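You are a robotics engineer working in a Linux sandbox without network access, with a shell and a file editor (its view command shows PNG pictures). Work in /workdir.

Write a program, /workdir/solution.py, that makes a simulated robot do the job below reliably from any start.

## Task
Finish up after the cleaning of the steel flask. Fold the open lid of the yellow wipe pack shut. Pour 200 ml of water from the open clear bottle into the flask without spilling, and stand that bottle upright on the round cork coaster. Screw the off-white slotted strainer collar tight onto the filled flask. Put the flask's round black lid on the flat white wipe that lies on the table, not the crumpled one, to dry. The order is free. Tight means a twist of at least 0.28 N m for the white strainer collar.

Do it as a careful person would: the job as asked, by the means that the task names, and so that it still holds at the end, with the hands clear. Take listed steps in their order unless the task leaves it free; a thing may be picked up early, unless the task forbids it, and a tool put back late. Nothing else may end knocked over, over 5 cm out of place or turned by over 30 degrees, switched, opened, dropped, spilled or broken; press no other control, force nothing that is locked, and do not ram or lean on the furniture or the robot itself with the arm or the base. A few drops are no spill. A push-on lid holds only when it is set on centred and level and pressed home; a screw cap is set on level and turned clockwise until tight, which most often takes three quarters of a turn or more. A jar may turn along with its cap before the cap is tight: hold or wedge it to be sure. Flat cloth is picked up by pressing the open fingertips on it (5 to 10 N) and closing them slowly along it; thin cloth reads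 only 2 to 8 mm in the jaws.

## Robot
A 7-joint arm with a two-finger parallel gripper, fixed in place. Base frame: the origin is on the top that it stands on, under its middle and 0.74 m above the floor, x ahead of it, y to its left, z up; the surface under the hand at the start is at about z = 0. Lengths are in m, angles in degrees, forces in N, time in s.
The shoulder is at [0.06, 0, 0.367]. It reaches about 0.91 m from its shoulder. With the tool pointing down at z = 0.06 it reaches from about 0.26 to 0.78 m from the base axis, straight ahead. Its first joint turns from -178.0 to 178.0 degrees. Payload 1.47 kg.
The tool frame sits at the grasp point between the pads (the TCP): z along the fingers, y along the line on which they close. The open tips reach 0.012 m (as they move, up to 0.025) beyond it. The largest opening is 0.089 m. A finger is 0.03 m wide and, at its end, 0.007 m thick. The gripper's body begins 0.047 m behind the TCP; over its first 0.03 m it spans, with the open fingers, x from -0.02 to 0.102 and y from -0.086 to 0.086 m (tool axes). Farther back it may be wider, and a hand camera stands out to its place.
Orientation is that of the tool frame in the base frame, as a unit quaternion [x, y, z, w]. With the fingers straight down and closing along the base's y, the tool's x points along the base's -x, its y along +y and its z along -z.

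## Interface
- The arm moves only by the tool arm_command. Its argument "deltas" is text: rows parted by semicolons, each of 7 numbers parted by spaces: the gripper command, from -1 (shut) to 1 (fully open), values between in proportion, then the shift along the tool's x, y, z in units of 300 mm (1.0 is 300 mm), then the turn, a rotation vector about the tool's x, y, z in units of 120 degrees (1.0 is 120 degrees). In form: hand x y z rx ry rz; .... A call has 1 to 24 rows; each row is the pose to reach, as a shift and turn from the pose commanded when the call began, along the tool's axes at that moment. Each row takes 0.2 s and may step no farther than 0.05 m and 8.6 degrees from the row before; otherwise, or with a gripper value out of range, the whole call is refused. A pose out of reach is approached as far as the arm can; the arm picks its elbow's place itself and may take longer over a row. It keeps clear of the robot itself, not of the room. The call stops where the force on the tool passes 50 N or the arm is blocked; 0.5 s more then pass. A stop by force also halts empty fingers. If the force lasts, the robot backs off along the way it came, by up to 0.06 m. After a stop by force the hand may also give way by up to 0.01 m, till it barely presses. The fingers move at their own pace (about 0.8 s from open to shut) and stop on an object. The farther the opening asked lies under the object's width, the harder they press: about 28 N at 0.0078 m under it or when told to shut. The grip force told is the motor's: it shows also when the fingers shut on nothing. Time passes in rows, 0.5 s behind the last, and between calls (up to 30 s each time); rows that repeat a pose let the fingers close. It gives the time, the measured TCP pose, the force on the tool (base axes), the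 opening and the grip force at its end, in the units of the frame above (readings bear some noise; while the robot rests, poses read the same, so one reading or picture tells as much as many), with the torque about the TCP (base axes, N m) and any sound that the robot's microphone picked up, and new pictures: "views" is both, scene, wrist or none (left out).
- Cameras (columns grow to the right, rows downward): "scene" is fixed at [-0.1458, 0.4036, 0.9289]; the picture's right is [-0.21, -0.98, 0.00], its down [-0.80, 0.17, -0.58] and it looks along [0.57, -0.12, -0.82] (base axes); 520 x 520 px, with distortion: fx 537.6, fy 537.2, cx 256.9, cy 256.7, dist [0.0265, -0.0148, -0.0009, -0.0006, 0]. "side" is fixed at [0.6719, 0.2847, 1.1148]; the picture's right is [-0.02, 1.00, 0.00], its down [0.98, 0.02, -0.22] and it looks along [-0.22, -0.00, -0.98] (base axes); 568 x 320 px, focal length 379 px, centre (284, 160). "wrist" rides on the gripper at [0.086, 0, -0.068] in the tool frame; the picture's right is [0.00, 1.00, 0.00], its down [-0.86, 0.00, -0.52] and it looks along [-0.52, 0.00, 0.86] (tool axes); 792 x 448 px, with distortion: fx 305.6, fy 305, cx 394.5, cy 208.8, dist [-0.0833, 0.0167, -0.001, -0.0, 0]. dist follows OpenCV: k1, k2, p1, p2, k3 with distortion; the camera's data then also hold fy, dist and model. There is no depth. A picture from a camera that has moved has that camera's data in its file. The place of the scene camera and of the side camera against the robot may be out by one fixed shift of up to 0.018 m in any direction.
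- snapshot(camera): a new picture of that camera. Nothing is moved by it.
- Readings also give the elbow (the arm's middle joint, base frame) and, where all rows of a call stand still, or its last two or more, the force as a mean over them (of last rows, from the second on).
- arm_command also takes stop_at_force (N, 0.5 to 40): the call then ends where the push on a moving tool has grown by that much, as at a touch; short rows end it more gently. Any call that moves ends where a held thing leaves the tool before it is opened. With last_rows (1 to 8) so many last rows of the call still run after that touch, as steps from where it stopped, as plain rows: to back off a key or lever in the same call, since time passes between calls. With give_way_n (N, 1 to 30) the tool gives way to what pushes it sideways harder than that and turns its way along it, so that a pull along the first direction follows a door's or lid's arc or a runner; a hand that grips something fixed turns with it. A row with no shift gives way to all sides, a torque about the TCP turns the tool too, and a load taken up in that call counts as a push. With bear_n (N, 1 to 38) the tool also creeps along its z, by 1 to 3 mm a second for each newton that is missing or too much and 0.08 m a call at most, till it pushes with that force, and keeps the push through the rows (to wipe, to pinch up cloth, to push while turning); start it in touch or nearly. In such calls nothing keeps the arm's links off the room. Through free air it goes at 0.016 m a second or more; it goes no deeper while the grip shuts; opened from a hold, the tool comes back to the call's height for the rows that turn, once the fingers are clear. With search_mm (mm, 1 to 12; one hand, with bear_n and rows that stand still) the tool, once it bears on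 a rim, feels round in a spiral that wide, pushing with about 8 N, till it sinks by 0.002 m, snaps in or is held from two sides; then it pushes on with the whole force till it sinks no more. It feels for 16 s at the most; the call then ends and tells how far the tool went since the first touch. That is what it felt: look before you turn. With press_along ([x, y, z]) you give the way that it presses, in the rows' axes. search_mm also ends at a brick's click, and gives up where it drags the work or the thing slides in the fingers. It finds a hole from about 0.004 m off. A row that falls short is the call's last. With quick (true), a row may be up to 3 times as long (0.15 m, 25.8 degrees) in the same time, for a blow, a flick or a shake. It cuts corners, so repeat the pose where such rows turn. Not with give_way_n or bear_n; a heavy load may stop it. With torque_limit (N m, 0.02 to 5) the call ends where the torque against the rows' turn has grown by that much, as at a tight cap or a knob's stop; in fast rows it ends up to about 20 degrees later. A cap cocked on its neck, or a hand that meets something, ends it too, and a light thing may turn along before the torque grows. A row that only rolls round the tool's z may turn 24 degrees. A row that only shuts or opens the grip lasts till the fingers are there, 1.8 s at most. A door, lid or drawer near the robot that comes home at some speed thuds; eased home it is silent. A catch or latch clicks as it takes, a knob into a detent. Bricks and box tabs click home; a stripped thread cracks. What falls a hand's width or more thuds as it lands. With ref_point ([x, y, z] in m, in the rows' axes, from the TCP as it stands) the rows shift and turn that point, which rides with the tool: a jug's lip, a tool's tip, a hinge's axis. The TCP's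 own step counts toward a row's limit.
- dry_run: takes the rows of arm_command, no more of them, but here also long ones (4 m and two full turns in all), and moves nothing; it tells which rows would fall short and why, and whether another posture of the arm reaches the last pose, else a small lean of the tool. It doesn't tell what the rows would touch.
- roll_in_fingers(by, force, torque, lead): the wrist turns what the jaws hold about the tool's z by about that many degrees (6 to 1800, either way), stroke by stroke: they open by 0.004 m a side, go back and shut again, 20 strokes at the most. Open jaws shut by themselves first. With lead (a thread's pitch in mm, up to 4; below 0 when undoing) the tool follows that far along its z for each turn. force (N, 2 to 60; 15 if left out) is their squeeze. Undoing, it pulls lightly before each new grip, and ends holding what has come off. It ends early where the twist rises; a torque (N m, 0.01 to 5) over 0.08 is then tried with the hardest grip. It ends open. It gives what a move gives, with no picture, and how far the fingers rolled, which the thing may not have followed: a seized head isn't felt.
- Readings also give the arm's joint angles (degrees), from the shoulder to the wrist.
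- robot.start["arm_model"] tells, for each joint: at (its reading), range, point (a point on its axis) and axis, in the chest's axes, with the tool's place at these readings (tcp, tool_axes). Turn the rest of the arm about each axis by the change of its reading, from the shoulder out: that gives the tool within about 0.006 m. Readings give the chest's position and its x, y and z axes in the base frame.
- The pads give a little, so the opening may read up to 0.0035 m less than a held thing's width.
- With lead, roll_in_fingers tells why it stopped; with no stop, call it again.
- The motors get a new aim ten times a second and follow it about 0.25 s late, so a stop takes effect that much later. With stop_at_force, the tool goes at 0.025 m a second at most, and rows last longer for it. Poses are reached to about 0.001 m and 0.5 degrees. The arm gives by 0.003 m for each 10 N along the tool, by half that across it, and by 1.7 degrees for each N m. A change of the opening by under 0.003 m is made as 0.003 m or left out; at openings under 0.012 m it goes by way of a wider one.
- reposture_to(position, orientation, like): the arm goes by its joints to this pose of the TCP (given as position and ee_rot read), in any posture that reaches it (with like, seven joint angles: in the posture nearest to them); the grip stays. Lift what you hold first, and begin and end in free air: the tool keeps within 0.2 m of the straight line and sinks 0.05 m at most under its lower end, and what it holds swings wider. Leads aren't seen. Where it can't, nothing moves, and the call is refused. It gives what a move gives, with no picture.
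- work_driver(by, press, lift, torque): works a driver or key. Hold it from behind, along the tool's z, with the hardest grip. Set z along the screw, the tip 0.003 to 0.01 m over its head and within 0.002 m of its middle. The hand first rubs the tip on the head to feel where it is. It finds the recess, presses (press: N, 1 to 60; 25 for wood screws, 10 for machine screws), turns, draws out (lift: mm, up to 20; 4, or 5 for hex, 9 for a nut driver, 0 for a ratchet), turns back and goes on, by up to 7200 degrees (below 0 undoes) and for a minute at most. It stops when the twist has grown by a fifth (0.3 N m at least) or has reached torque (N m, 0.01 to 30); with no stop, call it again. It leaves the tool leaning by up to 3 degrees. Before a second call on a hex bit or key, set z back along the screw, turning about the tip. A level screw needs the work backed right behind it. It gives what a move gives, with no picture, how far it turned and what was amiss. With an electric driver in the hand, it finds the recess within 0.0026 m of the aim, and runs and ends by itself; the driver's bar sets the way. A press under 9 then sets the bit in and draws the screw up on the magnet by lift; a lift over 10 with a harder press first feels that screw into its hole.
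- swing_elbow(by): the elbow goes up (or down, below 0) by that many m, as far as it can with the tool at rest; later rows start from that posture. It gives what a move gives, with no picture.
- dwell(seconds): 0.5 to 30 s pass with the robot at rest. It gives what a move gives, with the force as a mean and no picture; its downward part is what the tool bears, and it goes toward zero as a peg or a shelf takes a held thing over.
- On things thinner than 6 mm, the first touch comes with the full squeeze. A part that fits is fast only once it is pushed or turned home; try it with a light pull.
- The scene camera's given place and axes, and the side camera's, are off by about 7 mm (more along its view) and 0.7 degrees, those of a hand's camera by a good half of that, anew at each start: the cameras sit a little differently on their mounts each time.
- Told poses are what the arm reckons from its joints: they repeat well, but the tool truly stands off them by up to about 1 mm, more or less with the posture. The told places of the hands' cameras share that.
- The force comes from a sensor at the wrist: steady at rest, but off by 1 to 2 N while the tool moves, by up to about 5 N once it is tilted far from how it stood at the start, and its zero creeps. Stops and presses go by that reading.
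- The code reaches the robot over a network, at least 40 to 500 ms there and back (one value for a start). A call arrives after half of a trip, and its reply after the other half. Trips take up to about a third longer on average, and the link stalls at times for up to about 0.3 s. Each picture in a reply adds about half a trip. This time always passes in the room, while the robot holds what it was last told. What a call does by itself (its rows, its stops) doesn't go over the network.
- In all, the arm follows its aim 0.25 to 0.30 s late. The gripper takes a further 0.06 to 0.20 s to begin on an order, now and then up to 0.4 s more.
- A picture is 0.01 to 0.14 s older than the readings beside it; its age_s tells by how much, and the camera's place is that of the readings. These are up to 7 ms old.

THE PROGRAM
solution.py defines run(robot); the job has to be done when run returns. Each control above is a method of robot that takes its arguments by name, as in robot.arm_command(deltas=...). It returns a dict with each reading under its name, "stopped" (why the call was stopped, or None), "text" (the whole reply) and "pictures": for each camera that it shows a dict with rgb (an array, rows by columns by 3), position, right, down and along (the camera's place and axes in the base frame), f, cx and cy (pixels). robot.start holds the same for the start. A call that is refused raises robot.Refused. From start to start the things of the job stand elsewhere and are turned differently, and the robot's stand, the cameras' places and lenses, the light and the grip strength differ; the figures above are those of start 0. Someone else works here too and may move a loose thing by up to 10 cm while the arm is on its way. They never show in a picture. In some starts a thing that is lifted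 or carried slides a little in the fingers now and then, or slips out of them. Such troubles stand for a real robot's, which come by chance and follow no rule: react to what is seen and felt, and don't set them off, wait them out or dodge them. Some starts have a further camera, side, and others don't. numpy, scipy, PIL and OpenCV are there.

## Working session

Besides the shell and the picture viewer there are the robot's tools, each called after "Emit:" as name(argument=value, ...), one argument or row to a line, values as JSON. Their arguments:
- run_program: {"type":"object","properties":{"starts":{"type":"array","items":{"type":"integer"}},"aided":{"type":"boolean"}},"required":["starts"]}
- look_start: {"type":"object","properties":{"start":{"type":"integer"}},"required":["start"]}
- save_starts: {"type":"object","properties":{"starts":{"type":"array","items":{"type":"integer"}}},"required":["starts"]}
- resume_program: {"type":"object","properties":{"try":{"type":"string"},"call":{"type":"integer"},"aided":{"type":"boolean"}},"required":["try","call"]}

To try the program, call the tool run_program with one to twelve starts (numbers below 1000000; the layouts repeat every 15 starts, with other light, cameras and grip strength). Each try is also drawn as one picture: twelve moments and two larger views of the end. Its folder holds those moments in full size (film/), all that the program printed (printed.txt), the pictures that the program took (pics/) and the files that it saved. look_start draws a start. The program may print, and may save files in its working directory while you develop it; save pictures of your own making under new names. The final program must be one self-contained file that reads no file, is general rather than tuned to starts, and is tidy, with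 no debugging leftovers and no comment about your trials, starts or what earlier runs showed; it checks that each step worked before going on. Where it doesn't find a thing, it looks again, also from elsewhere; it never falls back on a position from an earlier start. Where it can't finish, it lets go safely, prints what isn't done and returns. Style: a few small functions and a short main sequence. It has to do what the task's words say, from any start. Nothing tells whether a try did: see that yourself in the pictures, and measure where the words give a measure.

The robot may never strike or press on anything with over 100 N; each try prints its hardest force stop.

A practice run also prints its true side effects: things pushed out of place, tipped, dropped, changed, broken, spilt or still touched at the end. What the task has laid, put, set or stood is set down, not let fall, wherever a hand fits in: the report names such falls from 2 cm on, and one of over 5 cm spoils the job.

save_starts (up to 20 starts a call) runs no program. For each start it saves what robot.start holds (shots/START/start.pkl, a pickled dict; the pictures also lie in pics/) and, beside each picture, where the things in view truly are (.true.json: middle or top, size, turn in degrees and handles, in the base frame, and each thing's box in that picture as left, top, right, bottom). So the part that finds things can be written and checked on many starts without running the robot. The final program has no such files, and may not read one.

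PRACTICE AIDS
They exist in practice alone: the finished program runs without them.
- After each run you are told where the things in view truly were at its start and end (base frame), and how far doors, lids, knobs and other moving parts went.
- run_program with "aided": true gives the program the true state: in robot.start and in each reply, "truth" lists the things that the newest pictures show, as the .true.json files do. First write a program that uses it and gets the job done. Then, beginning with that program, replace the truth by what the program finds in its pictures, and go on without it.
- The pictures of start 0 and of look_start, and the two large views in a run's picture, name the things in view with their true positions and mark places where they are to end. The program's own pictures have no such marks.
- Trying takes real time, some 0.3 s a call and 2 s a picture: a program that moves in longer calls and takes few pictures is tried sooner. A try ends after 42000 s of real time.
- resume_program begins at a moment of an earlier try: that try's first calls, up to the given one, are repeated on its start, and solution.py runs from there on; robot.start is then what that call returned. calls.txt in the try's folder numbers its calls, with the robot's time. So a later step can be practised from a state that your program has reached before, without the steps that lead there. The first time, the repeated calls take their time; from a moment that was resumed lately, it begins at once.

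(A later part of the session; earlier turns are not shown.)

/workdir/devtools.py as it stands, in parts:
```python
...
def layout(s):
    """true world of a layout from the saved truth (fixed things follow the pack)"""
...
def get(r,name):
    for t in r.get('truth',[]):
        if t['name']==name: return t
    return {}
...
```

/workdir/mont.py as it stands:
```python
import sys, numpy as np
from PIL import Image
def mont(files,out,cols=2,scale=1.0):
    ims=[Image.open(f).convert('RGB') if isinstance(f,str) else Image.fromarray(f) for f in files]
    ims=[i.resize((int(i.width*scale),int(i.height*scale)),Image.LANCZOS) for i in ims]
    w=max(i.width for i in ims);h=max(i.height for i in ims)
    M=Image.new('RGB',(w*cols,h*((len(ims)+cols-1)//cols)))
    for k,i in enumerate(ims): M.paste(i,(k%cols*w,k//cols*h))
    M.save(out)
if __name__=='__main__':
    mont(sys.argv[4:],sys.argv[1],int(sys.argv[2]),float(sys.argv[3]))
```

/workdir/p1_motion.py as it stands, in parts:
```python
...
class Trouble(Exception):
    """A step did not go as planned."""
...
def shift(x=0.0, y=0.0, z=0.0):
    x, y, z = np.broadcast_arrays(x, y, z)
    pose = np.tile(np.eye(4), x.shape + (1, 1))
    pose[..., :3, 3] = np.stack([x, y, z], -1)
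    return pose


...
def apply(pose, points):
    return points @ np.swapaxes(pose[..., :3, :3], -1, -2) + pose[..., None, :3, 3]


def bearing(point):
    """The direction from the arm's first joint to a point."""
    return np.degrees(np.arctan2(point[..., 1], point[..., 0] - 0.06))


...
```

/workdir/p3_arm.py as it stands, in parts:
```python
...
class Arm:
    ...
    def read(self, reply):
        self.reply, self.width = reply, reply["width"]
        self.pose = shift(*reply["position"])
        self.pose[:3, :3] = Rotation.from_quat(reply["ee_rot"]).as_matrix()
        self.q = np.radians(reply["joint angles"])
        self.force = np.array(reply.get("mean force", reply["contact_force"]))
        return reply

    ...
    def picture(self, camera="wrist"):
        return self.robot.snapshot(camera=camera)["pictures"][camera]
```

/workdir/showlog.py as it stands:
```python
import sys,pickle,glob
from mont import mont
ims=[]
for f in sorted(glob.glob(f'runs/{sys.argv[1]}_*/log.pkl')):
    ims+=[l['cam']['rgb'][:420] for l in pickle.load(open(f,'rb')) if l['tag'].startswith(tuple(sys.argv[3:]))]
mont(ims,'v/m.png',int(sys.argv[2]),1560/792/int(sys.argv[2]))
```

Emit:
run_program(
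  starts=[1,6,4],
  aided=true,
)

```text
start 1: the program ran to its end; ended at 75 s after 30 calls; force stops 0; side effects: water bottle is still touched; picture: runs/019_start1/film.png
truly, at the start (base frame, m): wipe pack lid middle [0.693, 0.1, 0.345], turned to 115.0 degrees (shut 0.0, open 150.0); water bottle middle [0.353, 0.308, 0.36], turned 17.0 degrees; steel flask middle [0.504, 0.287, 0.377], turned 118.0 degrees; coaster middle [0.656, 0.474, 0.273], turned 71.0 degrees; black flask lid middle [0.465, 0.18, 0.283], turned -158.0 degrees; folded wipe middle [0.316, 0.196, 0.271], its own corners [[0.252, 0.261, 0.27], [0.414, 0.228, 0.27], [0.392, 0.17, 0.27], [0.256, 0.255, 0.271]], 63% lying open; battery cover middle [0.236, 0.413, 0.303], turned 15.0 degrees; flat remote channel up key middle [0.199, 0.381, 0.284], slid to -0.0 (shut 0.0, open 0.001); flat remote channel down key middle [0.187, 0.379, 0.284], slid to -0.0 (shut 0.0, open 0.001); flat remote brighter key middle [0.273, 0.391, 0.284], slid to -0.0 (shut 0.0, open 0.001)
truly, at the end (base frame, m): wipe pack lid middle [0.693, 0.1, 0.345], turned to 115.0 degrees (shut 0.0, open 150.0); water bottle middle [0.467, 0.222, 0.588], turned 42.0 degrees; steel flask middle [0.504, 0.287, 0.377], turned 118.0 degrees; coaster middle [0.656, 0.474, 0.273], turned 71.0 degrees; black flask lid middle [0.465, 0.18, 0.283], turned -158.0 degrees; folded wipe middle [0.316, 0.196, 0.271], its own corners [[0.252, 0.261, 0.27], [0.414, 0.228, 0.27], [0.392, 0.17, 0.27], [0.256, 0.255, 0.271]], 63% lying open; blue bottle cap middle [0.534, 0.461, 0.429], turned 0.0 degrees; used toothpick middle [0.398, 0.097, 0.271], turned -24.0 degrees; frosted bottle middle [0.534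, 0.461, 0.352], turned 0.0 degrees; white strainer collar middle [0.61, 0.33, 0.289], turned 0.0 degrees; crumpled wipe middle [0.452, 0.041, 0.278], its own corners [[0.386, 0.018, 0.275], [0.471, -0.01, 0.28], [0.53, 0.063, 0.279], [0.369, 0.056, 0.273]], 51% lying open; fresh wipe middle [0.652, 0.084, 0.294], its own corners [[0.599, 0.138, 0.293], [0.651, 0.008, 0.293], [0.686, 0.022, 0.294], [0.634, 0.152, 0.294]], 42% lying open; wet wipe pack middle [0.655, 0.085, 0.296], turned -68.0 degrees; rounded remote control middle [0.282, 0.425, 0.295], turned 15.0 degrees; flat remote control middle [0.24, 0.401, 0.277], turned 8.0 degrees
truly, parts that move: wipe pack lid turns from 0 (shut) to 150 (open) degrees: 115 at the start, 115 to 115 on the way, 115 at the end; flat remote channel up key slides from 0 (shut) to 1 (open) mm: -0 at the start, -0 to -0 on the way, -0 at the end; flat remote channel down key slides from 0 (shut) to 1 (open) mm: -0 at the start, -0 to -0 on the way, -0 at the end; flat remote brighter key slides from 0 (shut) to 1 (open) mm: -0 at the start, -0 to -0 on the way, -0 at the end; flat remote number nine key slides from 0 (shut) to 1 (open) mm: -0 at the start, -0 to -0 on the way, -0 at the end; flat remote number three key slides from 0 (shut) to 1 (open) mm: -0 at the start, -0 to -0 on the way, -0 at the end; flat remote mute key slides from 0 (shut) to 1 (open) mm: -0 at the start, -0 to -0 on the way, -0 at the end; flat remote back key slides from 0 (shut) to 1 (open) mm: -0 at the start, -0 to -0 on the way, -0 at the end
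1 weight 3.66 twist -62 0.0648 27.6
86.66694074224843 86

start 6: the program ran to its end; ended at 73 s after 30 calls; force stops 0; side effects: water bottle is still touched; picture: runs/019_start6/film.png
truly, at the start (base frame, m): wipe pack lid middle [0.693, 0.1, 0.345], turned to 115.0 degrees (shut 0.0, open 150.0); water bottle middle [0.434, 0.431, 0.36], turned 163.0 degrees; steel flask middle [0.512, 0.288, 0.377], turned 105.0 degrees; coaster middle [0.737, 0.481, 0.273], turned 69.0 degrees; black flask lid middle [0.489, 0.182, 0.283], turned -105.0 degrees; folded wipe middle [0.316, 0.196, 0.271], its own corners [[0.252, 0.261, 0.27], [0.414, 0.228, 0.27], [0.392, 0.17, 0.27], [0.256, 0.255, 0.271]], 63% lying open; used toothpick middle [0.398, 0.097, 0.271], turned -24.0 degrees; crumpled wipe middle [0.452, 0.041, 0.278], its own corners [[0.386, 0.018, 0.275], [0.471, -0.01, 0.28], [0.53, 0.063, 0.279], [0.369, 0.056, 0.273]], 51% lying open
truly, at the end (base frame, m): wipe pack lid middle [0.693, 0.1, 0.345], turned to 115.0 degrees (shut 0.0, open 150.0); water bottle middle [0.454, 0.337, 0.589], turned -150.0 degrees; steel flask middle [0.512, 0.288, 0.377], turned 106.0 degrees; coaster middle [0.737, 0.481, 0.273], turned 69.0 degrees; black flask lid middle [0.489, 0.182, 0.283], turned -105.0 degrees; folded wipe middle [0.316, 0.196, 0.271], its own corners [[0.252, 0.261, 0.27], [0.414, 0.228, 0.27], [0.392, 0.17, 0.27], [0.256, 0.255, 0.271]], 63% lying open; blue bottle cap middle [0.534, 0.461, 0.429], turned 0.0 degrees; frosted bottle middle [0.534, 0.461, 0.352], turned 0.0 degrees; flat remote power key middle [0.323, 0.398, 0.284], slid to -0.0 (shut 0.0, open 0.001); white strainer collar middle [0.61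, 0.33, 0.289], turned 0.0 degrees; rounded remote control middle [0.282, 0.425, 0.295], turned 15.0 degrees; battery cover middle [0.236, 0.413, 0.303], turned 15.0 degrees; flat remote control middle [0.24, 0.401, 0.277], turned 8.0 degrees; white bottle cap middle [0.45, 0.57, 0.279], turned 0.0 degrees; used toothpick middle [0.398, 0.097, 0.271], turned -24.0 degrees; crumpled wipe middle [0.452, 0.041, 0.278], its own corners [[0.386, 0.018, 0.275], [0.471, -0.01, 0.28], [0.53, 0.063, 0.279], [0.369, 0.056, 0.273]], 51% lying open
truly, parts that move: wipe pack lid turns from 0 (shut) to 150 (open) degrees: 115 at the start, 115 to 115 on the way, 115 at the end; flat remote power key slides from 0 (shut) to 1 (open) mm: -0 at the start, -0 to -0 on the way, -0 at the end; flat remote number three key slides from 0 (shut) to 1 (open) mm: -0 at the start, -0 to -0 on the way, -0 at the end; flat remote number six key slides from 0 (shut) to 1 (open) mm: -0 at the start, -0 to -0 on the way, -0 at the end; flat remote number nine key slides from 0 (shut) to 1 (open) mm: -0 at the start, -0 to -0 on the way, -0 at the end; flat remote brighter key slides from 0 (shut) to 1 (open) mm: -0 at the start, -0 to -0 on the way, -0 at the end
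6 weight 4.13 twist 62 0.0644 27.8
83.85924022945663 84

start 4: the program ran to its end; ended at 65 s after 30 calls; force stops 0; side effects: water bottle is still touched; picture: runs/019_start4/film.png
truly, at the start (base frame, m): wipe pack lid middle [0.535, 0.454, 0.075], turned to 115.0 degrees (shut 0.0, open 150.0); water bottle middle [0.526, 0.081, 0.09], turned -140.0 degrees; steel flask middle [0.505, 0.184, 0.107], turned -40.0 degrees; coaster middle [0.087, 0.414, 0.003], turned 46.0 degrees; black flask lid middle [0.591, 0.236, 0.013], turned -152.0 degrees; folded wipe middle [0.734, 0.12, 0.001], its own corners [[0.734, 0.029, 0.0], [0.642, 0.166, 0.0], [0.698, 0.192, 0.0], [0.735, 0.036, 0.001]], 63% lying open; blue bottle cap middle [0.392, 0.087, 0.159], turned 135.0 degrees
truly, at the end (base frame, m): wipe pack lid middle [0.535, 0.454, 0.075], turned to 115.0 degrees (shut 0.0, open 150.0); water bottle middle [0.429, 0.174, 0.318], turned -179.0 degrees; steel flask middle [0.505, 0.184, 0.107], turned -40.0 degrees; coaster middle [0.087, 0.414, 0.003], turned 46.0 degrees; black flask lid middle [0.591, 0.236, 0.013], turned -152.0 degrees; folded wipe middle [0.734, 0.12, 0.001], its own corners [[0.734, 0.029, 0.0], [0.642, 0.166, 0.0], [0.698, 0.192, 0.0], [0.735, 0.036, 0.001]], 63% lying open; blue bottle cap middle [0.392, 0.087, 0.159], turned 135.0 degrees; frosted bottle middle [0.392, 0.087, 0.082], turned 135.0 degrees; white strainer collar middle [0.431, 0.233, 0.019], turned 135.0 degrees; steel cup middle [0.327, 0.359, 0.026], turned 135.0 degrees; white bottle cap middle [0.375, -0.05, 0.009], turned 135.0 degrees; rounded remote control middle [0.596, -0.066, 0.025], turned 150.0 degrees; fresh wipe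 middle [0.576, 0.437, 0.024], its own corners [[0.576, 0.361, 0.023], [0.63, 0.49, 0.023], [0.595, 0.505, 0.024], [0.541, 0.376, 0.024]], 42% lying open; wet wipe pack middle [0.572, 0.439, 0.026], turned 67.0 degrees
truly, parts that move: wipe pack lid turns from 0 (shut) to 150 (open) degrees: 115 at the start, 115 to 115 on the way, 115 at the end; flat remote power key slides from 0 (shut) to 1 (open) mm: -0 at the start, -0 to -0 on the way, -0 at the end; flat remote number three key slides from 0 (shut) to 1 (open) mm: -0 at the start, -0 to -0 on the way, -0 at the end
4 weight 3.85 twist 62 0.0649 27.2
85.51873930071237 86
```

```bash
cd /workdir && python3 showlog.py 019 3 'flow a' 'flow b' 'flow c'
```

```text
(no output)
```

View /workdir/v/m.png

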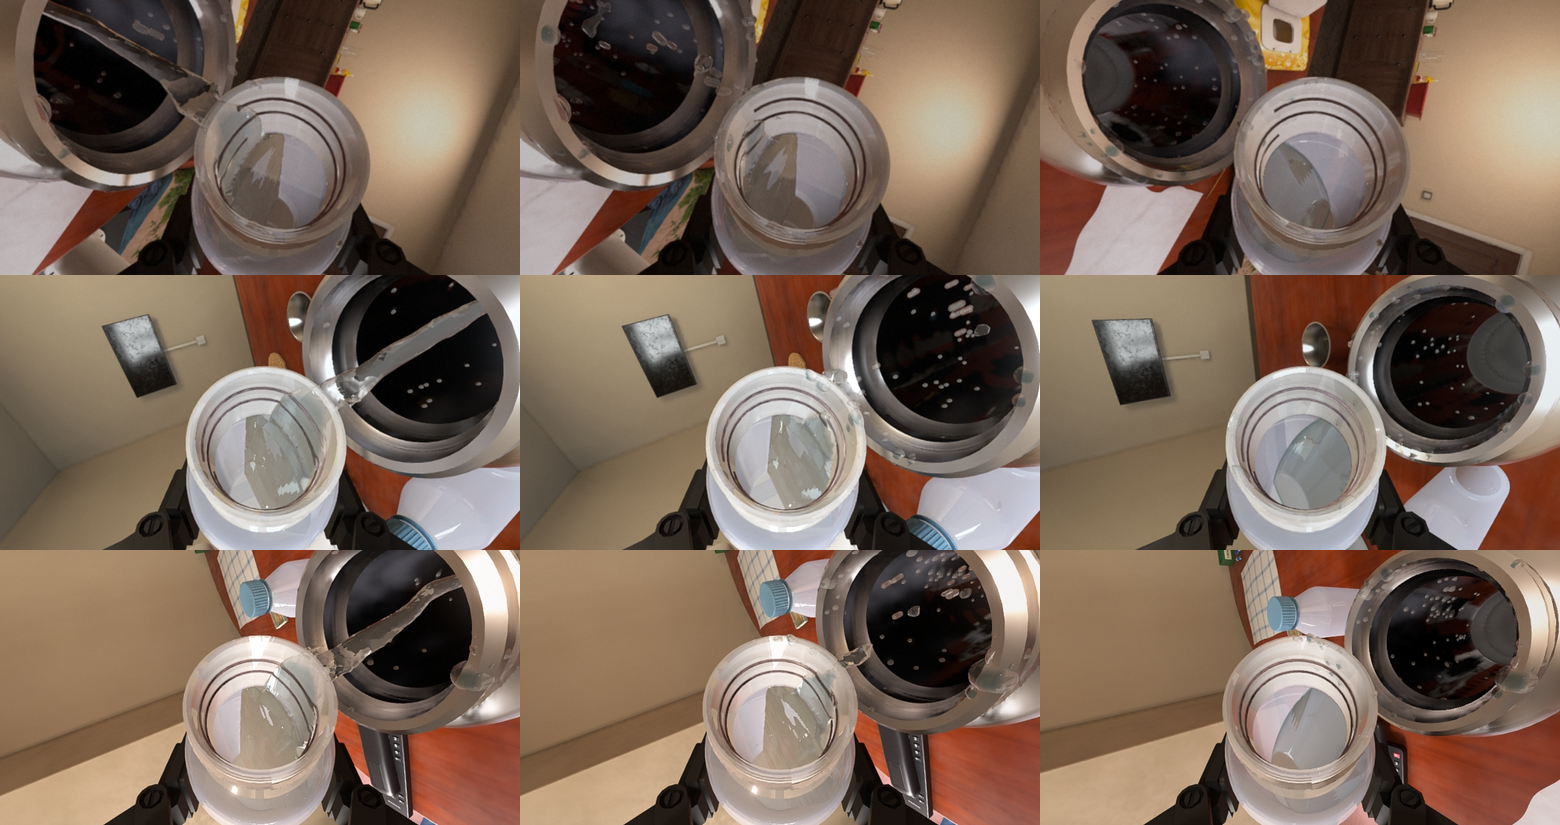

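```bash
cd /workdir
cat > p4_see.py <<'E'
from p3_arm import *
from scipy.optimize import least_squares
from scipy.signal import fftconvolve
# ---------------------------------------------------------------- pictures

class View:
    """One picture of the wrist camera, with its lens and its pose (x right, y down, z along)."""

    def __init__(self, picture, mount=np.eye(4)):
        self.rgb = picture["rgb"]
        self.told = shift(*picture["position"])
        self.told[:3, :3] = np.transpose([picture["right"], picture["down"], picture["along"]])
        self.pose = self.told @ mount
        self.focal = np.array([picture["f"], picture.get("fy", picture["f"])])
        self.middle = np.array([picture["cx"], picture["cy"]])
        self.dist = np.array(picture.get("dist", np.zeros(5)), float)
        self.clear = np.ones(self.rgb.shape[:2], np.float32)

    def pixels(self, points):
        local = apply(np.linalg.inv(self.pose), points)
        x, y = np.moveaxis(np.clip(local[..., :2] / np.maximum(local[..., 2:], 1e-3), -2, 2), -1, 0)
        k1, k2, p1, p2, k3 = self.dist
        r = x * x + y * y
        bend = 1 + r * (k1 + r * (k2 + r * k3))
        bent = np.stack([x * bend + 2 * p1 * x * y + p2 * (r + 2 * x * x), y * bend + 2 * p2 * x * y + p1 * (r + 2 * y * y)], -1)
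        return (self.middle + self.focal * bent).astype(np.float32)

    def sample(self, points):
        """The colours at a grid of points, and where they are in sight."""
        pixels = self.pixels(points)
        colours = cv2.remap(self.rgb, pixels, None, cv2.INTER_CUBIC, borderMode=cv2.BORDER_REPLICATE)
        return colours, cv2.remap(self.clear, pixels, None, cv2.INTER_NEAREST)


def grid(frame, half, cell):
    """A square of points in the x-y plane of a frame."""
    steps = np.arange(-round(half / cell), round(half / cell) + 1) * cell
    x, y = np.meshgrid(steps, steps, indexing="ij")
    return apply(frame, np.stack([x, y, 0 * x], -1))


def ring_match(colours, seen, radii, blur):
    """For each cell, how well edges follow circles of these radii (in cells) round it, and how much is in sight."""
    smooth = cv2.GaussianBlur(np.sqrt(colours.astype(np.float32)), (0, 0), blur)
    slope = np.gradient(smooth, axis=0) + 1j * np.gradient(smooth, axis=1)
    strength = np.linalg.norm(slope, axis=-1) + 1e-6
    edges = (slope ** 2).sum(-1) / (strength * (strength + 0.25 / blur)) * seen
    reach = int(max(radii)) + 3
    offset = np.arange(-reach, reach + 1)[:, None] + 1j * np.arange(-reach, reach + 1)
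    ring = sum(np.exp(-(np.abs(offset) - radius) ** 2) for radius in radii)
    ring /= ring.sum()
    return fftconvolve(edges, ring * np.exp(-2j * np.angle(offset)), "same").real, fftconvolve(seen, ring, "same")
E
python3 - <<'E'
from devtools import *
from p4_see import *
from mont import mont
ims=[]
for run in ('019_start1','019_start6','019_start4','018_start3'):
    L=pickle.load(open(f'runs/{run}/log.pkl','rb')); p=[l for l in L if l['tag']=='plan'][0]['p']
    for l in [l for l in L if l['tag'].startswith(('up'))][::(3 if run[:3]=='018' else 1)]:
        v=View(l['cam']); B=l['pose']@p['hold']
        im=cv2.resize(v.rgb[60:420,220:580],None,fx=1,fy=1); ims.append(im)
mont(ims,'v/m.png',4,1.08)
E
```

```text
(no output)
```

View /workdir/v/m.png

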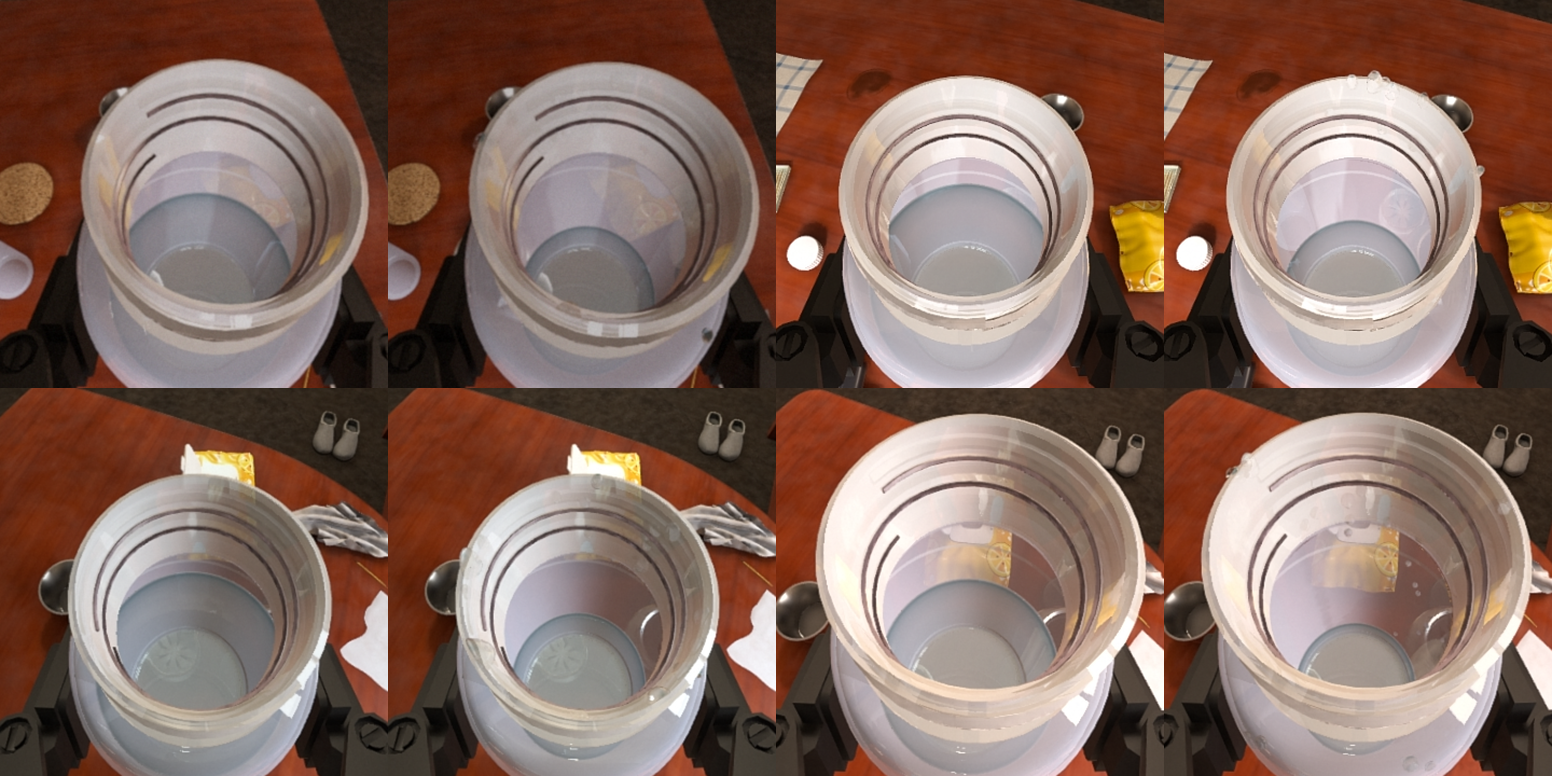

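```bash
cd /workdir && cat > lv_data.py <<'E'
from devtools import *
from p4_see import *
import glob
def data():
    for f in sorted(glob.glob('runs/01[789]_*/log.pkl'))+sorted(glob.glob('runs/02*/log.pkl')):
        L=pickle.load(open(f,'rb')); p=[l for l in L if l['tag']=='plan'][0]['p']
        for l in L:
            if l['tag'].startswith(('up','grasp')): yield f[5:-8],l['tag'],View(l['cam']),l['pose']@p['hold'],l
E
python3 - <<'E'
from lv_data import *
from mont import mont
ims=[]
D=[d for d in data() if d[0][:3] in('018','019') and d[1]!='grasp']
for run,tag,v,B,l in D[::1][:14]:
    c,_=v.sample(grid(B@shift(z=.08),.06,.0005)); c=np.log(cv2.GaussianBlur(c.astype(np.float32),(0,0),1)+8)
    f=c[...,1]-c[...,0]
    ims.append(np.clip(128+700*(f-np.median(f[90:150,90:150])),0,255).astype(np.uint8))
mont(ims,'v/m.png',7,.92)
E
```

```text
(no output)
```

View /workdir/v/m.png

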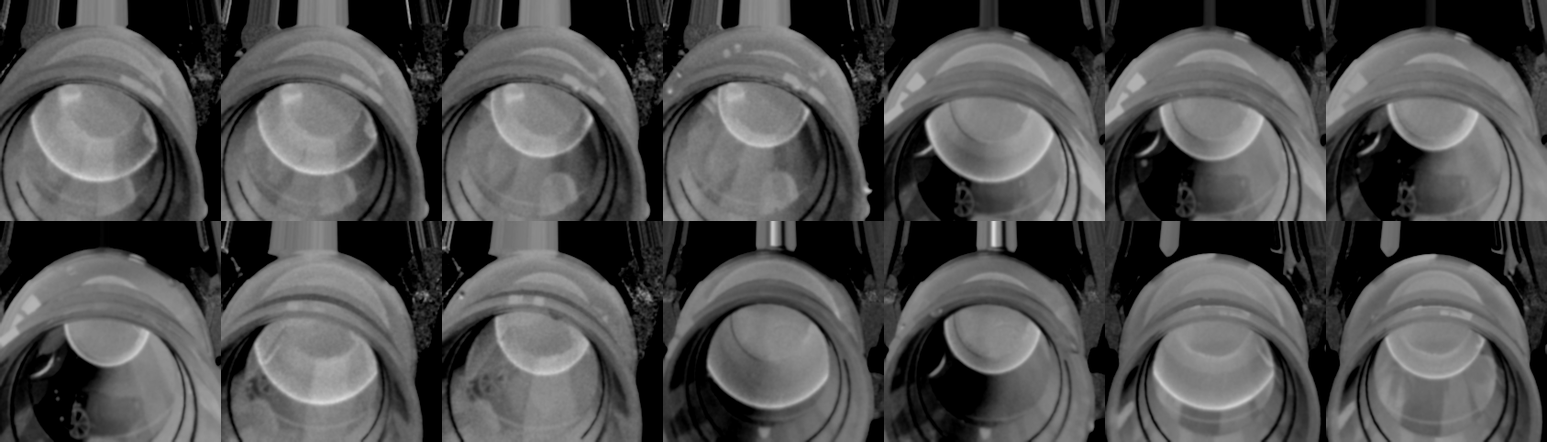

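```bash
cd /workdir && python3 - <<'E'
from lv_data import *
from mont import mont
ims=[]
D=[d for d in data() if d[0][:3] in('018','019') and d[1]=='up 0']
for run,tag,v,B,l in D:
    cell=.0002; c,seen=v.sample(grid(B@shift(z=.179),.03,cell)); R=np.arange(.013,.023,.0002); S=[]
    for r in R:
        m,_=ring_match(c,seen,[r/cell],1.2); m=m[110:190,110:190]; i=np.unravel_index(m.argmax(),m.shape); S.append((m.max(),i[0]+110,i[1]+110))
    S=np.array(S); pk=[k for k in range(1,len(R)-1) if S[k,0]>max(S[k-1,0],S[k+1,0]) and S[k,0]>.25]
    print(run,[(round(R[k]*1e3,1).item(),round(S[k,0],2).item(),int(S[k,1]-150),int(S[k,2]-150)) for k in pk])
    c=c.copy(); k=S[:,0].argmax()
    for a in np.arange(0,6.28,.2): cv2.circle(c,(int(round(S[k,2]+R[k]/cell*np.cos(a))),int(round(S[k,1]+R[k]/cell*np.sin(a)))),1,(0,255,0),-1)
    ims.append(c)
mont(ims,'v/m.png',5,1.03)
E
```

```text
018_start1 [(13.8, 0.68, -28, -22), (17.2, 0.48, -40, -18), (19.4, 0.81, -1, -27)]
018_start3 [(14.0, 0.74, -13, -7), (14.4, 0.75, -11, -5), (16.6, 0.53, 0, -8), (17.0, 0.53, 0, 0), (17.4, 0.57, 1, -3), (18.0, 0.51, -1, 0), (18.8, 0.45, 4, -24), (19.2, 0.48, 13, -4), (19.6, 0.5, 16, -4), (22.0, 0.78, 28, -11), (22.4, 0.78, 25, -11)]
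019_start1 [(13.4, 0.64, -34, -16), (14.6, 0.56, -34, -21), (15.4, 0.6, -21, -13), (18.4, 0.73, 4, -27), (18.8, 0.75, 1, -25), (19.2, 0.76, -3, -25), (22.0, 0.4, -17, -24), (22.4, 0.4, -19, -23)]
019_start4 [(13.6, 0.61, -23, -13), (16.2, 0.74, -7, -6), (19.6, 0.36, -22, 5), (20.2, 0.36, -21, 11), (21.8, 0.34, -8, -37)]
019_start6 [(16.4, 0.83, -12, -2), (18.8, 0.39, -21, -15), (19.8, 0.36, -28, 10), (20.6, 0.4, -32, 11), (21.6, 0.32, -15, 27), (22.4, 0.35, -29, 27)]
```

View /workdir/v/m.png

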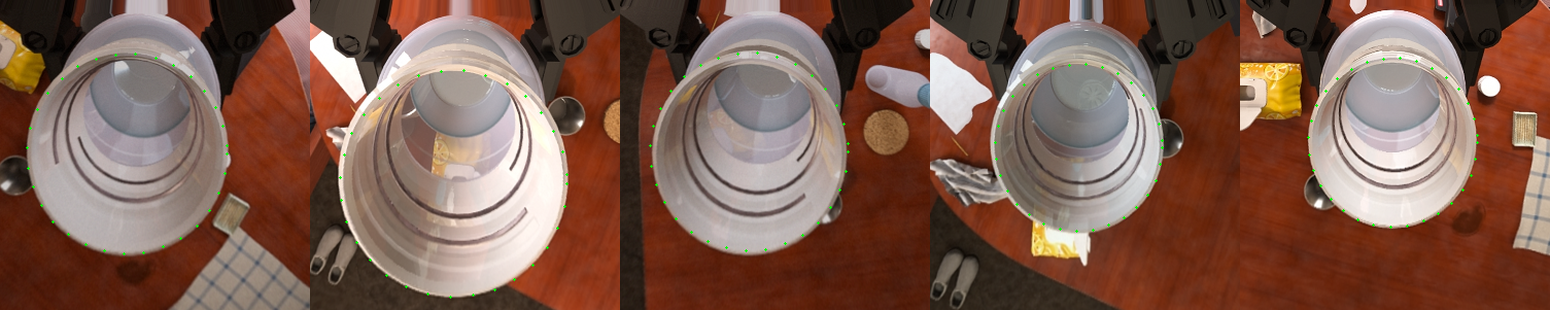

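```bash
cd /workdir && cat >> p4_see.py <<'E'


def peak(score):
    """The place (in cells from the middle, finer than a cell) and the height of a map's highest point."""
    best = np.array(np.unravel_index(score[1:-1, 1:-1].argmax(), np.array(score.shape) - 2)) + 1
    (_, up, _), (left, top, right), (_, down, _) = score[best[0] - 1:best[0] + 2, best[1] - 1:best[1] + 2]
    fine = np.array([down - up, right - left]) / (2 * (2 * top - np.array([down + up, right + left])) + 1e-9)
    return best + np.clip(fine, -1, 1) - np.array(score.shape) // 2, top


def best_circle(view, frame, cell, sizes, match, radius):
    """The middle of a circle of known radius, from the apparent size at which it matches best in a frame's plane."""
    found = [peak(match(size / cell)) for size in sizes]
    best = int(np.argmax([score for _, score in found]))
    seen_at = apply(frame, np.append(found[best][0] * cell, 0)[None])[0]
    return view.pose[:3, 3] + (seen_at - view.pose[:3, 3]) * radius / sizes[best], found[best][1]


def bottle_mouth(view, bottle):
    cell, frame = 0.0002, bottle @ shift(z=0.179)
    colours, seen = view.sample(grid(frame, 0.04, cell))
    colours, seen[:150] = cv2.medianBlur(colours, 11), 0
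    return best_circle(view, frame, cell, np.arange(0.015, 0.024, 0.0001),
                       lambda size: ring_match(colours, seen, [size], 1.2)[0][130:-130, 130:-130], 0.018)


def water_middle(view, bottle, mouth):
    cell, frame = 0.0004, bottle @ shift(z=0.08)
    points = grid(frame, 0.08, cell)
    colours = np.log(view.sample(points)[0] + 8.0)
    cyan = cv2.GaussianBlur(colours[..., 1] - colours[..., 0], (0, 0), 1)
    eye, axis, window = view.pose[:3, 3], bottle[:3, 2], True
    for centre in (mouth, mouth - 0.022 * axis):
        through = eye + (points - eye) * ((centre - eye) @ axis / ((points - eye) @ axis))[..., None]
        window = window & (np.linalg.norm(through - centre, axis=-1) < 0.0142)
    ridge = np.clip((cv2.GaussianBlur(cyan, (0, 0), 3) - cyan) * -1, -0.03, 0.03) * window
    distance = np.hypot(*np.mgrid[-140:141, -140:141])
    match = lambda size: fftconvolve(ridge, np.exp(-(distance - size) ** 2) / size, "same")[140:-140, 140:-140]
    return best_circle(view, frame, cell, np.arange(0.019, 0.052, 0.0001), match, 0.032)
E
cat > lv.py <<'E'
from lv_data import *
from mont import mont
import time
np.set_printoptions(suppress=True,precision=1)
ims=[]; out=[]
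for run,tag,v,B,l in data():
    t=time.time(); m,sm=bottle_mouth(v,B); w,sw=water_middle(v,B,m); Bi=np.linalg.inv(B); mb=apply(Bi,m[None])[0]; wb=apply(Bi,w[None])[0]; d=mb-wb
    print(run[1:],tag[:7],'mouth',mb*1e3,'%.2f'%sm,'level %.1f'%(179-np.linalg.norm(d)*1e3),'lean',np.degrees(d[:2]/d[2]),'%.3f'%sw)
    out.append((run,tag,179-np.linalg.norm(d)*1e3))
    im=v.rgb.copy(); a=np.arange(0,6.28,.15); circ=np.stack([np.cos(a),np.sin(a),0*a],1)@B[:3,:3].T
    for P in (m+.018*circ,w+.032*circ):
        for u in v.pixels(P): cv2.circle(im,(int(round(u[0])),int(round(u[1]))),1,(0,255,0),-1)
    if tag!='grasp': ims.append(im[60:400,230:590])
mont(ims[:32],'v/m.png',8,.54); pickle.dump(out,open('/tmp/lv.pkl','wb')); print(time.time()-t)
E
python3 lv.py
```

```text
17_start0 grasp mouth [  2.3  -0.7 182.4] 0.56 level 73.5 lean [-1.2 -0.1] 0.124
17_start0 up 0 mouth [  2.8  -0.9 181.3] 0.65 level 73.3 lean [-1.3 -0. ] 0.124
17_start0 up 81.0 mouth [  1.1  -0.3 181.2] 0.60 level 73.1 lean [-3.8  0.2] 0.138
17_start0 up 85.0 mouth [  0.7  -0.4 181.5] 0.60 level 59.8 lean [-3.5  0.2] 0.142
17_start0 up 89.0 mouth [  0.6  -0.6 181.4] 0.60 level 35.8 lean [-3.3  0.3] 0.144
17_start0 up 93.0 mouth [  0.5  -0.2 181.6] 0.60 level 19.6 lean [-3.2  0.2] 0.141
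17_start1 grasp mouth [  0.4  -4.5 179.8] 0.49 level 89.8 lean [-1.4  0.4] 0.101
17_start1 up 0 mouth [ -0.7  -5.1 180.9] 0.51 level 89.9 lean [-1.8  0.1] 0.113
17_start1 up 78.0 mouth [ -8.   -2.7 172.1] 0.36 level 4.1 lean [-11.7  10.8] 0.020
17_start1 up 82.0 mouth [ -8.3  -2.8 171.8] 0.36 level 35.4 lean [-16.7   0.7] 0.021
17_start1 up 86.0 mouth [ -8.8  -3.  171.9] 0.36 level 1.9 lean [-12.6  10.6] 0.019
17_start1 up 90.0 mouth [ -8.5  -2.8 171.6] 0.36 level -10.4 lean [-12.7  10.2] 0.023
17_start3 grasp mouth [  1.1  -1.9 185.7] 0.56 level 81.4 lean [-1.2  0.1] 0.123
17_start3 up 0 mouth [ -0.1  -1.8 186.7] 0.61 level 81.5 lean [-1.5  0.1] 0.120
17_start3 up 79.0 mouth [ -0.5  -2.1 186.1] 0.59 level 81.3 lean [-2.3 -0.1] 0.122
17_start3 up 83.0 mouth [ -0.6  -2.  186.3] 0.55 level 62.0 lean [-2.5 -0.1] 0.131
17_start3 up 87.0 mouth [ -0.9  -2.6 186.3] 0.54 level 40.9 lean [-2.6 -0.2] 0.132
17_start3 up 91.0 mouth [ -1.2  -2.2 186.3] 0.56 level 17.1 lean [-2.6 -0.2] 0.118
18_start1 grasp mouth [ -2.6  -5.1 182.2] 0.58 level 88.6 lean [-1.9  0.7] 0.109
18_start1 up 0 mouth [ -2.1  -4.9 182.4] 0.58 level 89.9 lean [-1.5  0.6] 0.106
18_start1 up 80.0 mouth [ -2.2  -4.9 182. ] 0.57 level 82.8 lean [-1.3  0.6] 0.112
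18_start1 up 84.0 mouth [ -2.   -4.8 182.2] 0.58 level 53.7 lean [-1.   0.6] 0.117
18_start1 up 88.0 mouth [ -2.4  -5.  182. ] 0.58 level 32.0 lean [-1.   0.6] 0.115
18_start3 grasp mouth [  1.1  -1.9 185.8] 0.56 level 81.3 lean [-1.1 -0. ] 0.119
18_start3 up 0 mouth [  0.5  -1.8 186.2] 0.61 level 80.4 lean [-1.5  0. ] 0.122
18_start3 up 84.0 mouth [  0.7  -2.1 186.4] 0.60 level 44.0 lean [-1.5 -0.1] 0.103
18_start3 up 88.0 mouth [  0.9  -1.9 186.7] 0.62 level 9.6 lean [-2.3  0. ] 0.094
18_start3 up 92.0 mouth [  0.7  -2.  186.9] 0.62 level -12.9 lean [-2.8  0.2] 0.091
19_start1 grasp mouth [  0.6  -5.  180. ] 0.54 level 90.0 lean [-1.3  0.3] 0.094
19_start1 up 0 mouth [ -1.   -4.7 181. ] 0.58 level 89.7 lean [-1.8  0.4] 0.105
19_start1 up 86.6 mouth [ -1.9  -5.2 180.8] 0.55 level 40.5 lean [-2.2  0.2] 0.098
19_start4 grasp mouth [ -1.1  -1.9 176.2] 0.54 level 97.3 lean [-2.6 -0.4] 0.098
19_start4 up 0 mouth [ -0.7  -1.7 176.5] 0.48 level 95.3 lean [-3.1 -0.2] 0.106
19_start4 up 85.5 mouth [ -0.8  -1.9 176.2] 0.48 level 44.2 lean [-1.  -0.3] 0.142
19_start6 grasp mouth [  0.5  -1.3 174.5] 0.47 level 97.5 lean [-2.7 -0.2] 0.096
19_start6 up 0 mouth [ -0.5  -0.5 175.3] 0.59 level 97.8 lean [-2.7  0.2] 0.100
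19_start6 up 83.8 mouth [ -0.2  -0.6 175.8] 0.59 level 54.1 lean [-1.6  0.1] 0.103
9.834512948989868
```

View /workdir/v/m.png

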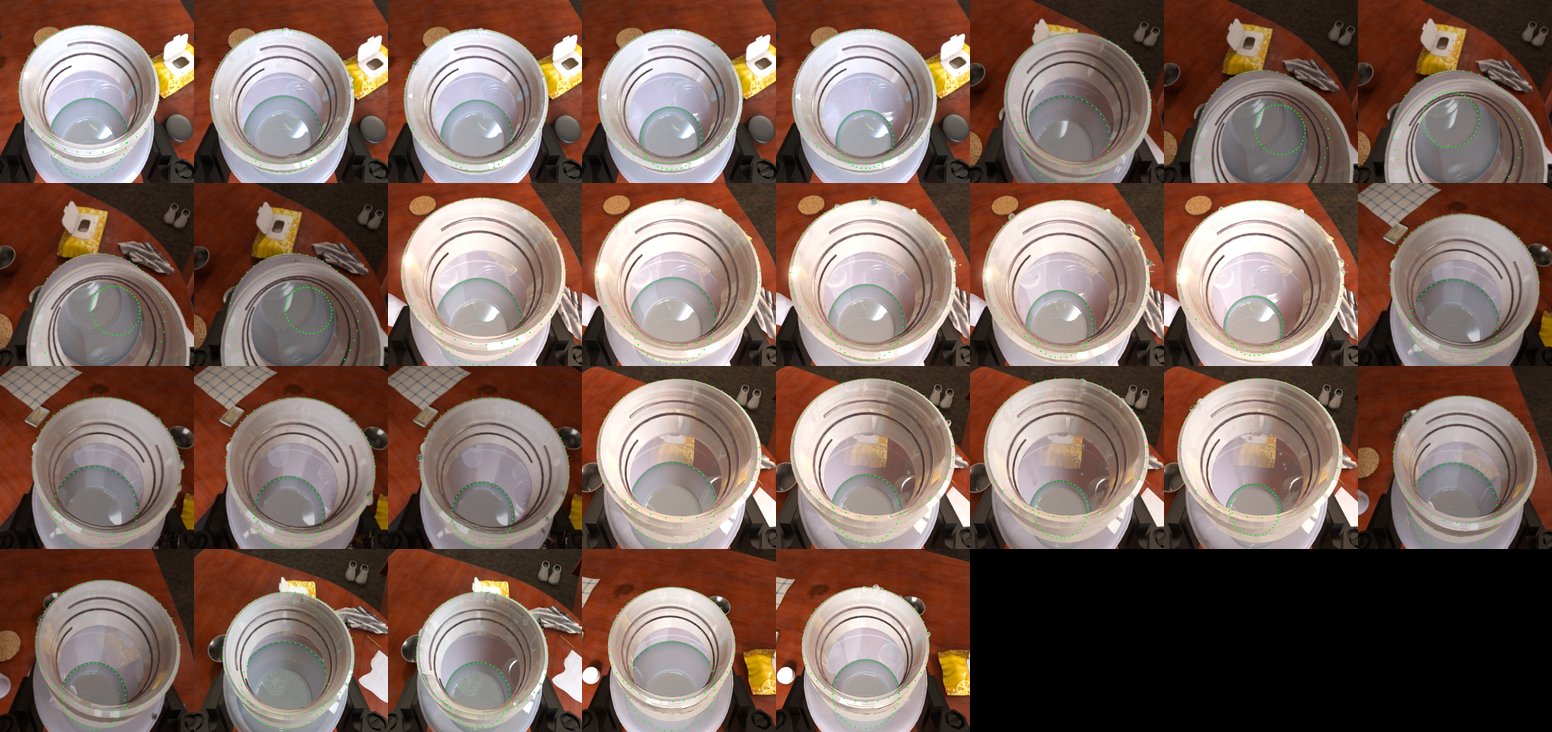

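```bash
cd /workdir
python3 - <<'E'
from devtools import *
np.set_printoptions(suppress=True,precision=2)
for s in range(15):
    st=pickle.load(open(f'shots/{s}/start.pkl','rb')); W=layout(s); p=np.array(st['position']); c=st['pictures']['scene']
    hit=np.array(c['position'])+np.array(c['along'])*(W.top-c['position'][2])/c['along'][2]
    P=np.array([v[:3,3] for v in W.at.values()]); b=bearing(P); r=np.hypot(P[:,0]-.06,P[:,1])
    print(s,W.top,'start z %.2f r %.2f b %.0f'%(p[2],np.hypot(p[0]-.06,p[1]),bearing(p)),'| scene hit r %.2f b %.0f'%(np.hypot(hit[0]-.06,hit[1]),bearing(hit)),'| things b %.0f..%.0f r %.2f..%.2f'%(b.min(),b.max(),r.min(),r.max()),'flask b %.0f'%bearing(W.at['flask'][:3,3]))
print(st['text'][:1500])
E
```

```text
0 0.0 start z 0.55 r 0.41 b 36 | scene hit r 0.51 b 31 | things b 12..67 r 0.36..0.73 flask b 22
1 0.27 start z 0.69 r 0.28 b 48 | scene hit r 0.48 b 62 | things b 8..46 r 0.32..0.78 flask b 33
2 0.27 start z 0.69 r 0.28 b -57 | scene hit r 0.50 b -31 | things b -41..-3 r 0.31..0.88 flask b -15
3 0.0 start z 0.47 r 0.43 b 55 | scene hit r 0.46 b 56 | things b 12..71 r 0.39..0.73 flask b 24
4 0.0 start z 0.48 r 0.43 b 55 | scene hit r 0.27 b 28 | things b 10..86 r 0.34..0.68 flask b 22
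5 0.0 start z 0.51 r 0.33 b -9 | scene hit r 0.27 b 5 | things b 12..93 r 0.29..0.73 flask b 26
6 0.27 start z 0.69 r 0.26 b 5 | scene hit r 0.42 b 55 | things b 8..49 r 0.32..0.83 flask b 33
7 0.27 start z 0.69 r 0.26 b 7 | scene hit r 0.51 b 3 | things b -32..2 r 0.37..0.85 flask b -5
8 0.27 start z 0.69 r 0.26 b -3 | scene hit r 0.44 b 39 | things b 8..44 r 0.32..0.86 flask b 34
9 0.27 start z 0.69 r 0.26 b -1 | scene hit r 0.54 b -17 | things b -54..-16 r 0.32..0.86 flask b -29
10 0.27 start z 0.69 r 0.27 b 27 | scene hit r 0.45 b 24 | things b 8..44 r 0.32..0.80 flask b 37
11 0.0 start z 0.54 r 0.34 b 14 | scene hit r 0.22 b 40 | things b -2..76 r 0.35..0.71 flask b 18
12 0.0 start z 0.45 r 0.31 b 17 | scene hit r 0.33 b 22 | things b 12..68 r 0.39..0.73 flask b 22
13 0.0 start z 0.52 r 0.33 b 20 | scene hit r 0.36 b -22 | things b 10..95 r 0.30..0.68 flask b 22
14 0.0 start z 0.47 r 0.33 b 16 | scene hit r 0.29 b 14 | things b 7..75 r 0.38..0.75 flask b 17
t: 0.0
position: [0.3809, 0.0912, 0.4731]
ee_rot: [0.0, 1.0, 0.0, 0.0]
contact_force: [0.0, 0.0, 0.0]
wrist_torque: [0.0, 0.0, 0.0]
width: 0.0888
finger_force: 0.0
joint angles: [72.6, -38.2, -37.3, 117.5, -22.1, 94.2, -140.1]
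elbow: [0.0461, -0.1508, 0.6231]
chest position: [-0.0002, 0.0001, 0.3669]
chest axes: [[1.0, 0.0, 0.0], [0.0, 1.0, 0.0], [0.0, 0.0, 1.0]]
```

```bash
cd /workdir && python3 - <<'E'
s=open('p4_see.py').read()
s=s.replace('''    def sample(self, points):''','''    def rays(self, pixels):
        """Unit directions through pixels, in the camera's frame."""
        flat = cv2.undistortPointsIter((pixels[:, None] - self.middle) / self.focal, np.eye(3), self.dist, None, None,
                                       (cv2.TERM_CRITERIA_COUNT, 20, 0))[:, 0]
        rays = np.hstack([flat, np.ones((len(flat), 1))])
        return rays / np.linalg.norm(rays, axis=1, keepdims=True)

    def sample(self, points):''')
s+='''

def is_table(colours):
    red, green, blue = np.moveaxis(colours.astype(float) + 4, -1, 0)
    return (red > 1.55 * green) & (red > 1.6 * blue)


def largest(mask):
    labels, _ = ndimage.label(mask)
    return mask & (labels == np.bincount(labels[mask], minlength=1).argmax())


def middle_of_things(view, height):
    """Roughly where the things stand: the middle of the islands in the table's colour."""
    table = largest(ndimage.binary_opening(is_table(view.rgb), iterations=2))
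    islands = ndimage.binary_opening(ndimage.binary_fill_holes(table) & ~table, iterations=3)
    if not islands.any():
        raise Trouble("saw no things on the table")
    rays = view.rays(np.argwhere(islands)[:, ::-1].astype(float)) @ view.pose[:3, :3].T
    return np.mean(view.pose[:3, 3] + rays * (height - view.pose[2, 3]) / rays[:, 2:], 0)
'''
s=s.replace("from scipy.optimize","from scipy import ndimage\nfrom scipy.optimize")
open('p4_see.py','w').write(s)
E
python3 - <<'E'
from devtools import *
from p4_see import *
from mont import mont
np.set_printoptions(suppress=True,precision=2); ims=[]
for s in range(20):
    st=pickle.load(open(f'shots/{s}/start.pkl','rb')); W=layout(s); v=View(st['pictures']['scene'])
    m=middle_of_things(v,st['position'][2]-.42); P=np.array([v[:2,3] for v in W.at.values()])
    print(s,m[:2],'flask',W.at['flask'][:2,3]-m[:2],'bottle',W.at['bottle'][:2,3]-m[:2],'far %.2f'%np.linalg.norm(P-m[:2],axis=1).max())
c=st['pictures']['wrist']; T=shift(*st['position']); T[:3,:3]=Rotation.from_quat(st['ee_rot']).as_matrix(); np.set_printoptions(precision=4); print(np.linalg.inv(T)@View(c).pose)
E
```

```text
0 [0.38 0.38] flask [ 0.14 -0.2 ] bottle [ 0.24 -0.25] far 0.45
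1 [0.56 0.3 ] flask [-0.06 -0.01] bottle [-0.21  0.01] far 0.27
2 [ 0.66 -0.2 ] flask [-0.06  0.06] bottle [-0.12  0.13] far 0.32
3 [0.59 0.3 ] flask [ 0.02 -0.06] bottle [ 0.03 -0.17] far 0.41
4 [0.53 0.38] flask [-0.03 -0.2 ] bottle [-0.01 -0.3 ] far 0.45
5 [0.42 0.41] flask [ 0.16 -0.16] bottle [ 0.15 -0.27] far 0.43
6 [0.67 0.2 ] flask [-0.15  0.09] bottle [-0.23  0.23] far 0.35
7 [ 0.65 -0.23] flask [-0.01  0.18] bottle [-0.07  0.24] far 0.31
8 [0.63 0.26] flask [0.04 0.15] bottle [-0.19  0.06] far 0.32
9 [ 0.68 -0.19] flask [-0.14 -0.07] bottle [-0.23 -0.01] far 0.42
10 [0.6  0.24] flask [-0.1  0.1] bottle [-0.2   0.08] far 0.29
11 [0.59 0.3 ] flask [-0.03 -0.14] bottle [-0.08 -0.31] far 0.44
12 [0.53 0.42] flask [-0.03 -0.25] bottle [ 0.09 -0.29] far 0.36
13 [0.21 0.28] flask [ 0.35 -0.07] bottle [ 0.26 -0.13] far 0.55
14 [0.47 0.32] flask [ 0.12 -0.16] bottle [ 0.21 -0.25] far 0.39
15 [0.62 0.42] flask [-0.1  -0.23] bottle [ 0.   -0.29] far 0.43
16 [0.61 0.37] flask [-0.11 -0.08] bottle [-0.26 -0.06] far 0.34
17 [ 0.67 -0.17] flask [-0.08  0.03] bottle [-0.14  0.09] far 0.32
18 [0.39 0.46] flask [ 0.22 -0.22] bottle [ 0.23 -0.33] far 0.49
19 [0.32 0.41] flask [ 0.18 -0.22] bottle [ 0.2  -0.33] far 0.50
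[[-0.0009 -0.8559 -0.5171  0.087 ]
 [ 1.     -0.0012  0.0004  0.0005]
 [-0.0009 -0.5172  0.8559 -0.0682]
 [ 0.      0.      0.      1.    ]]
```

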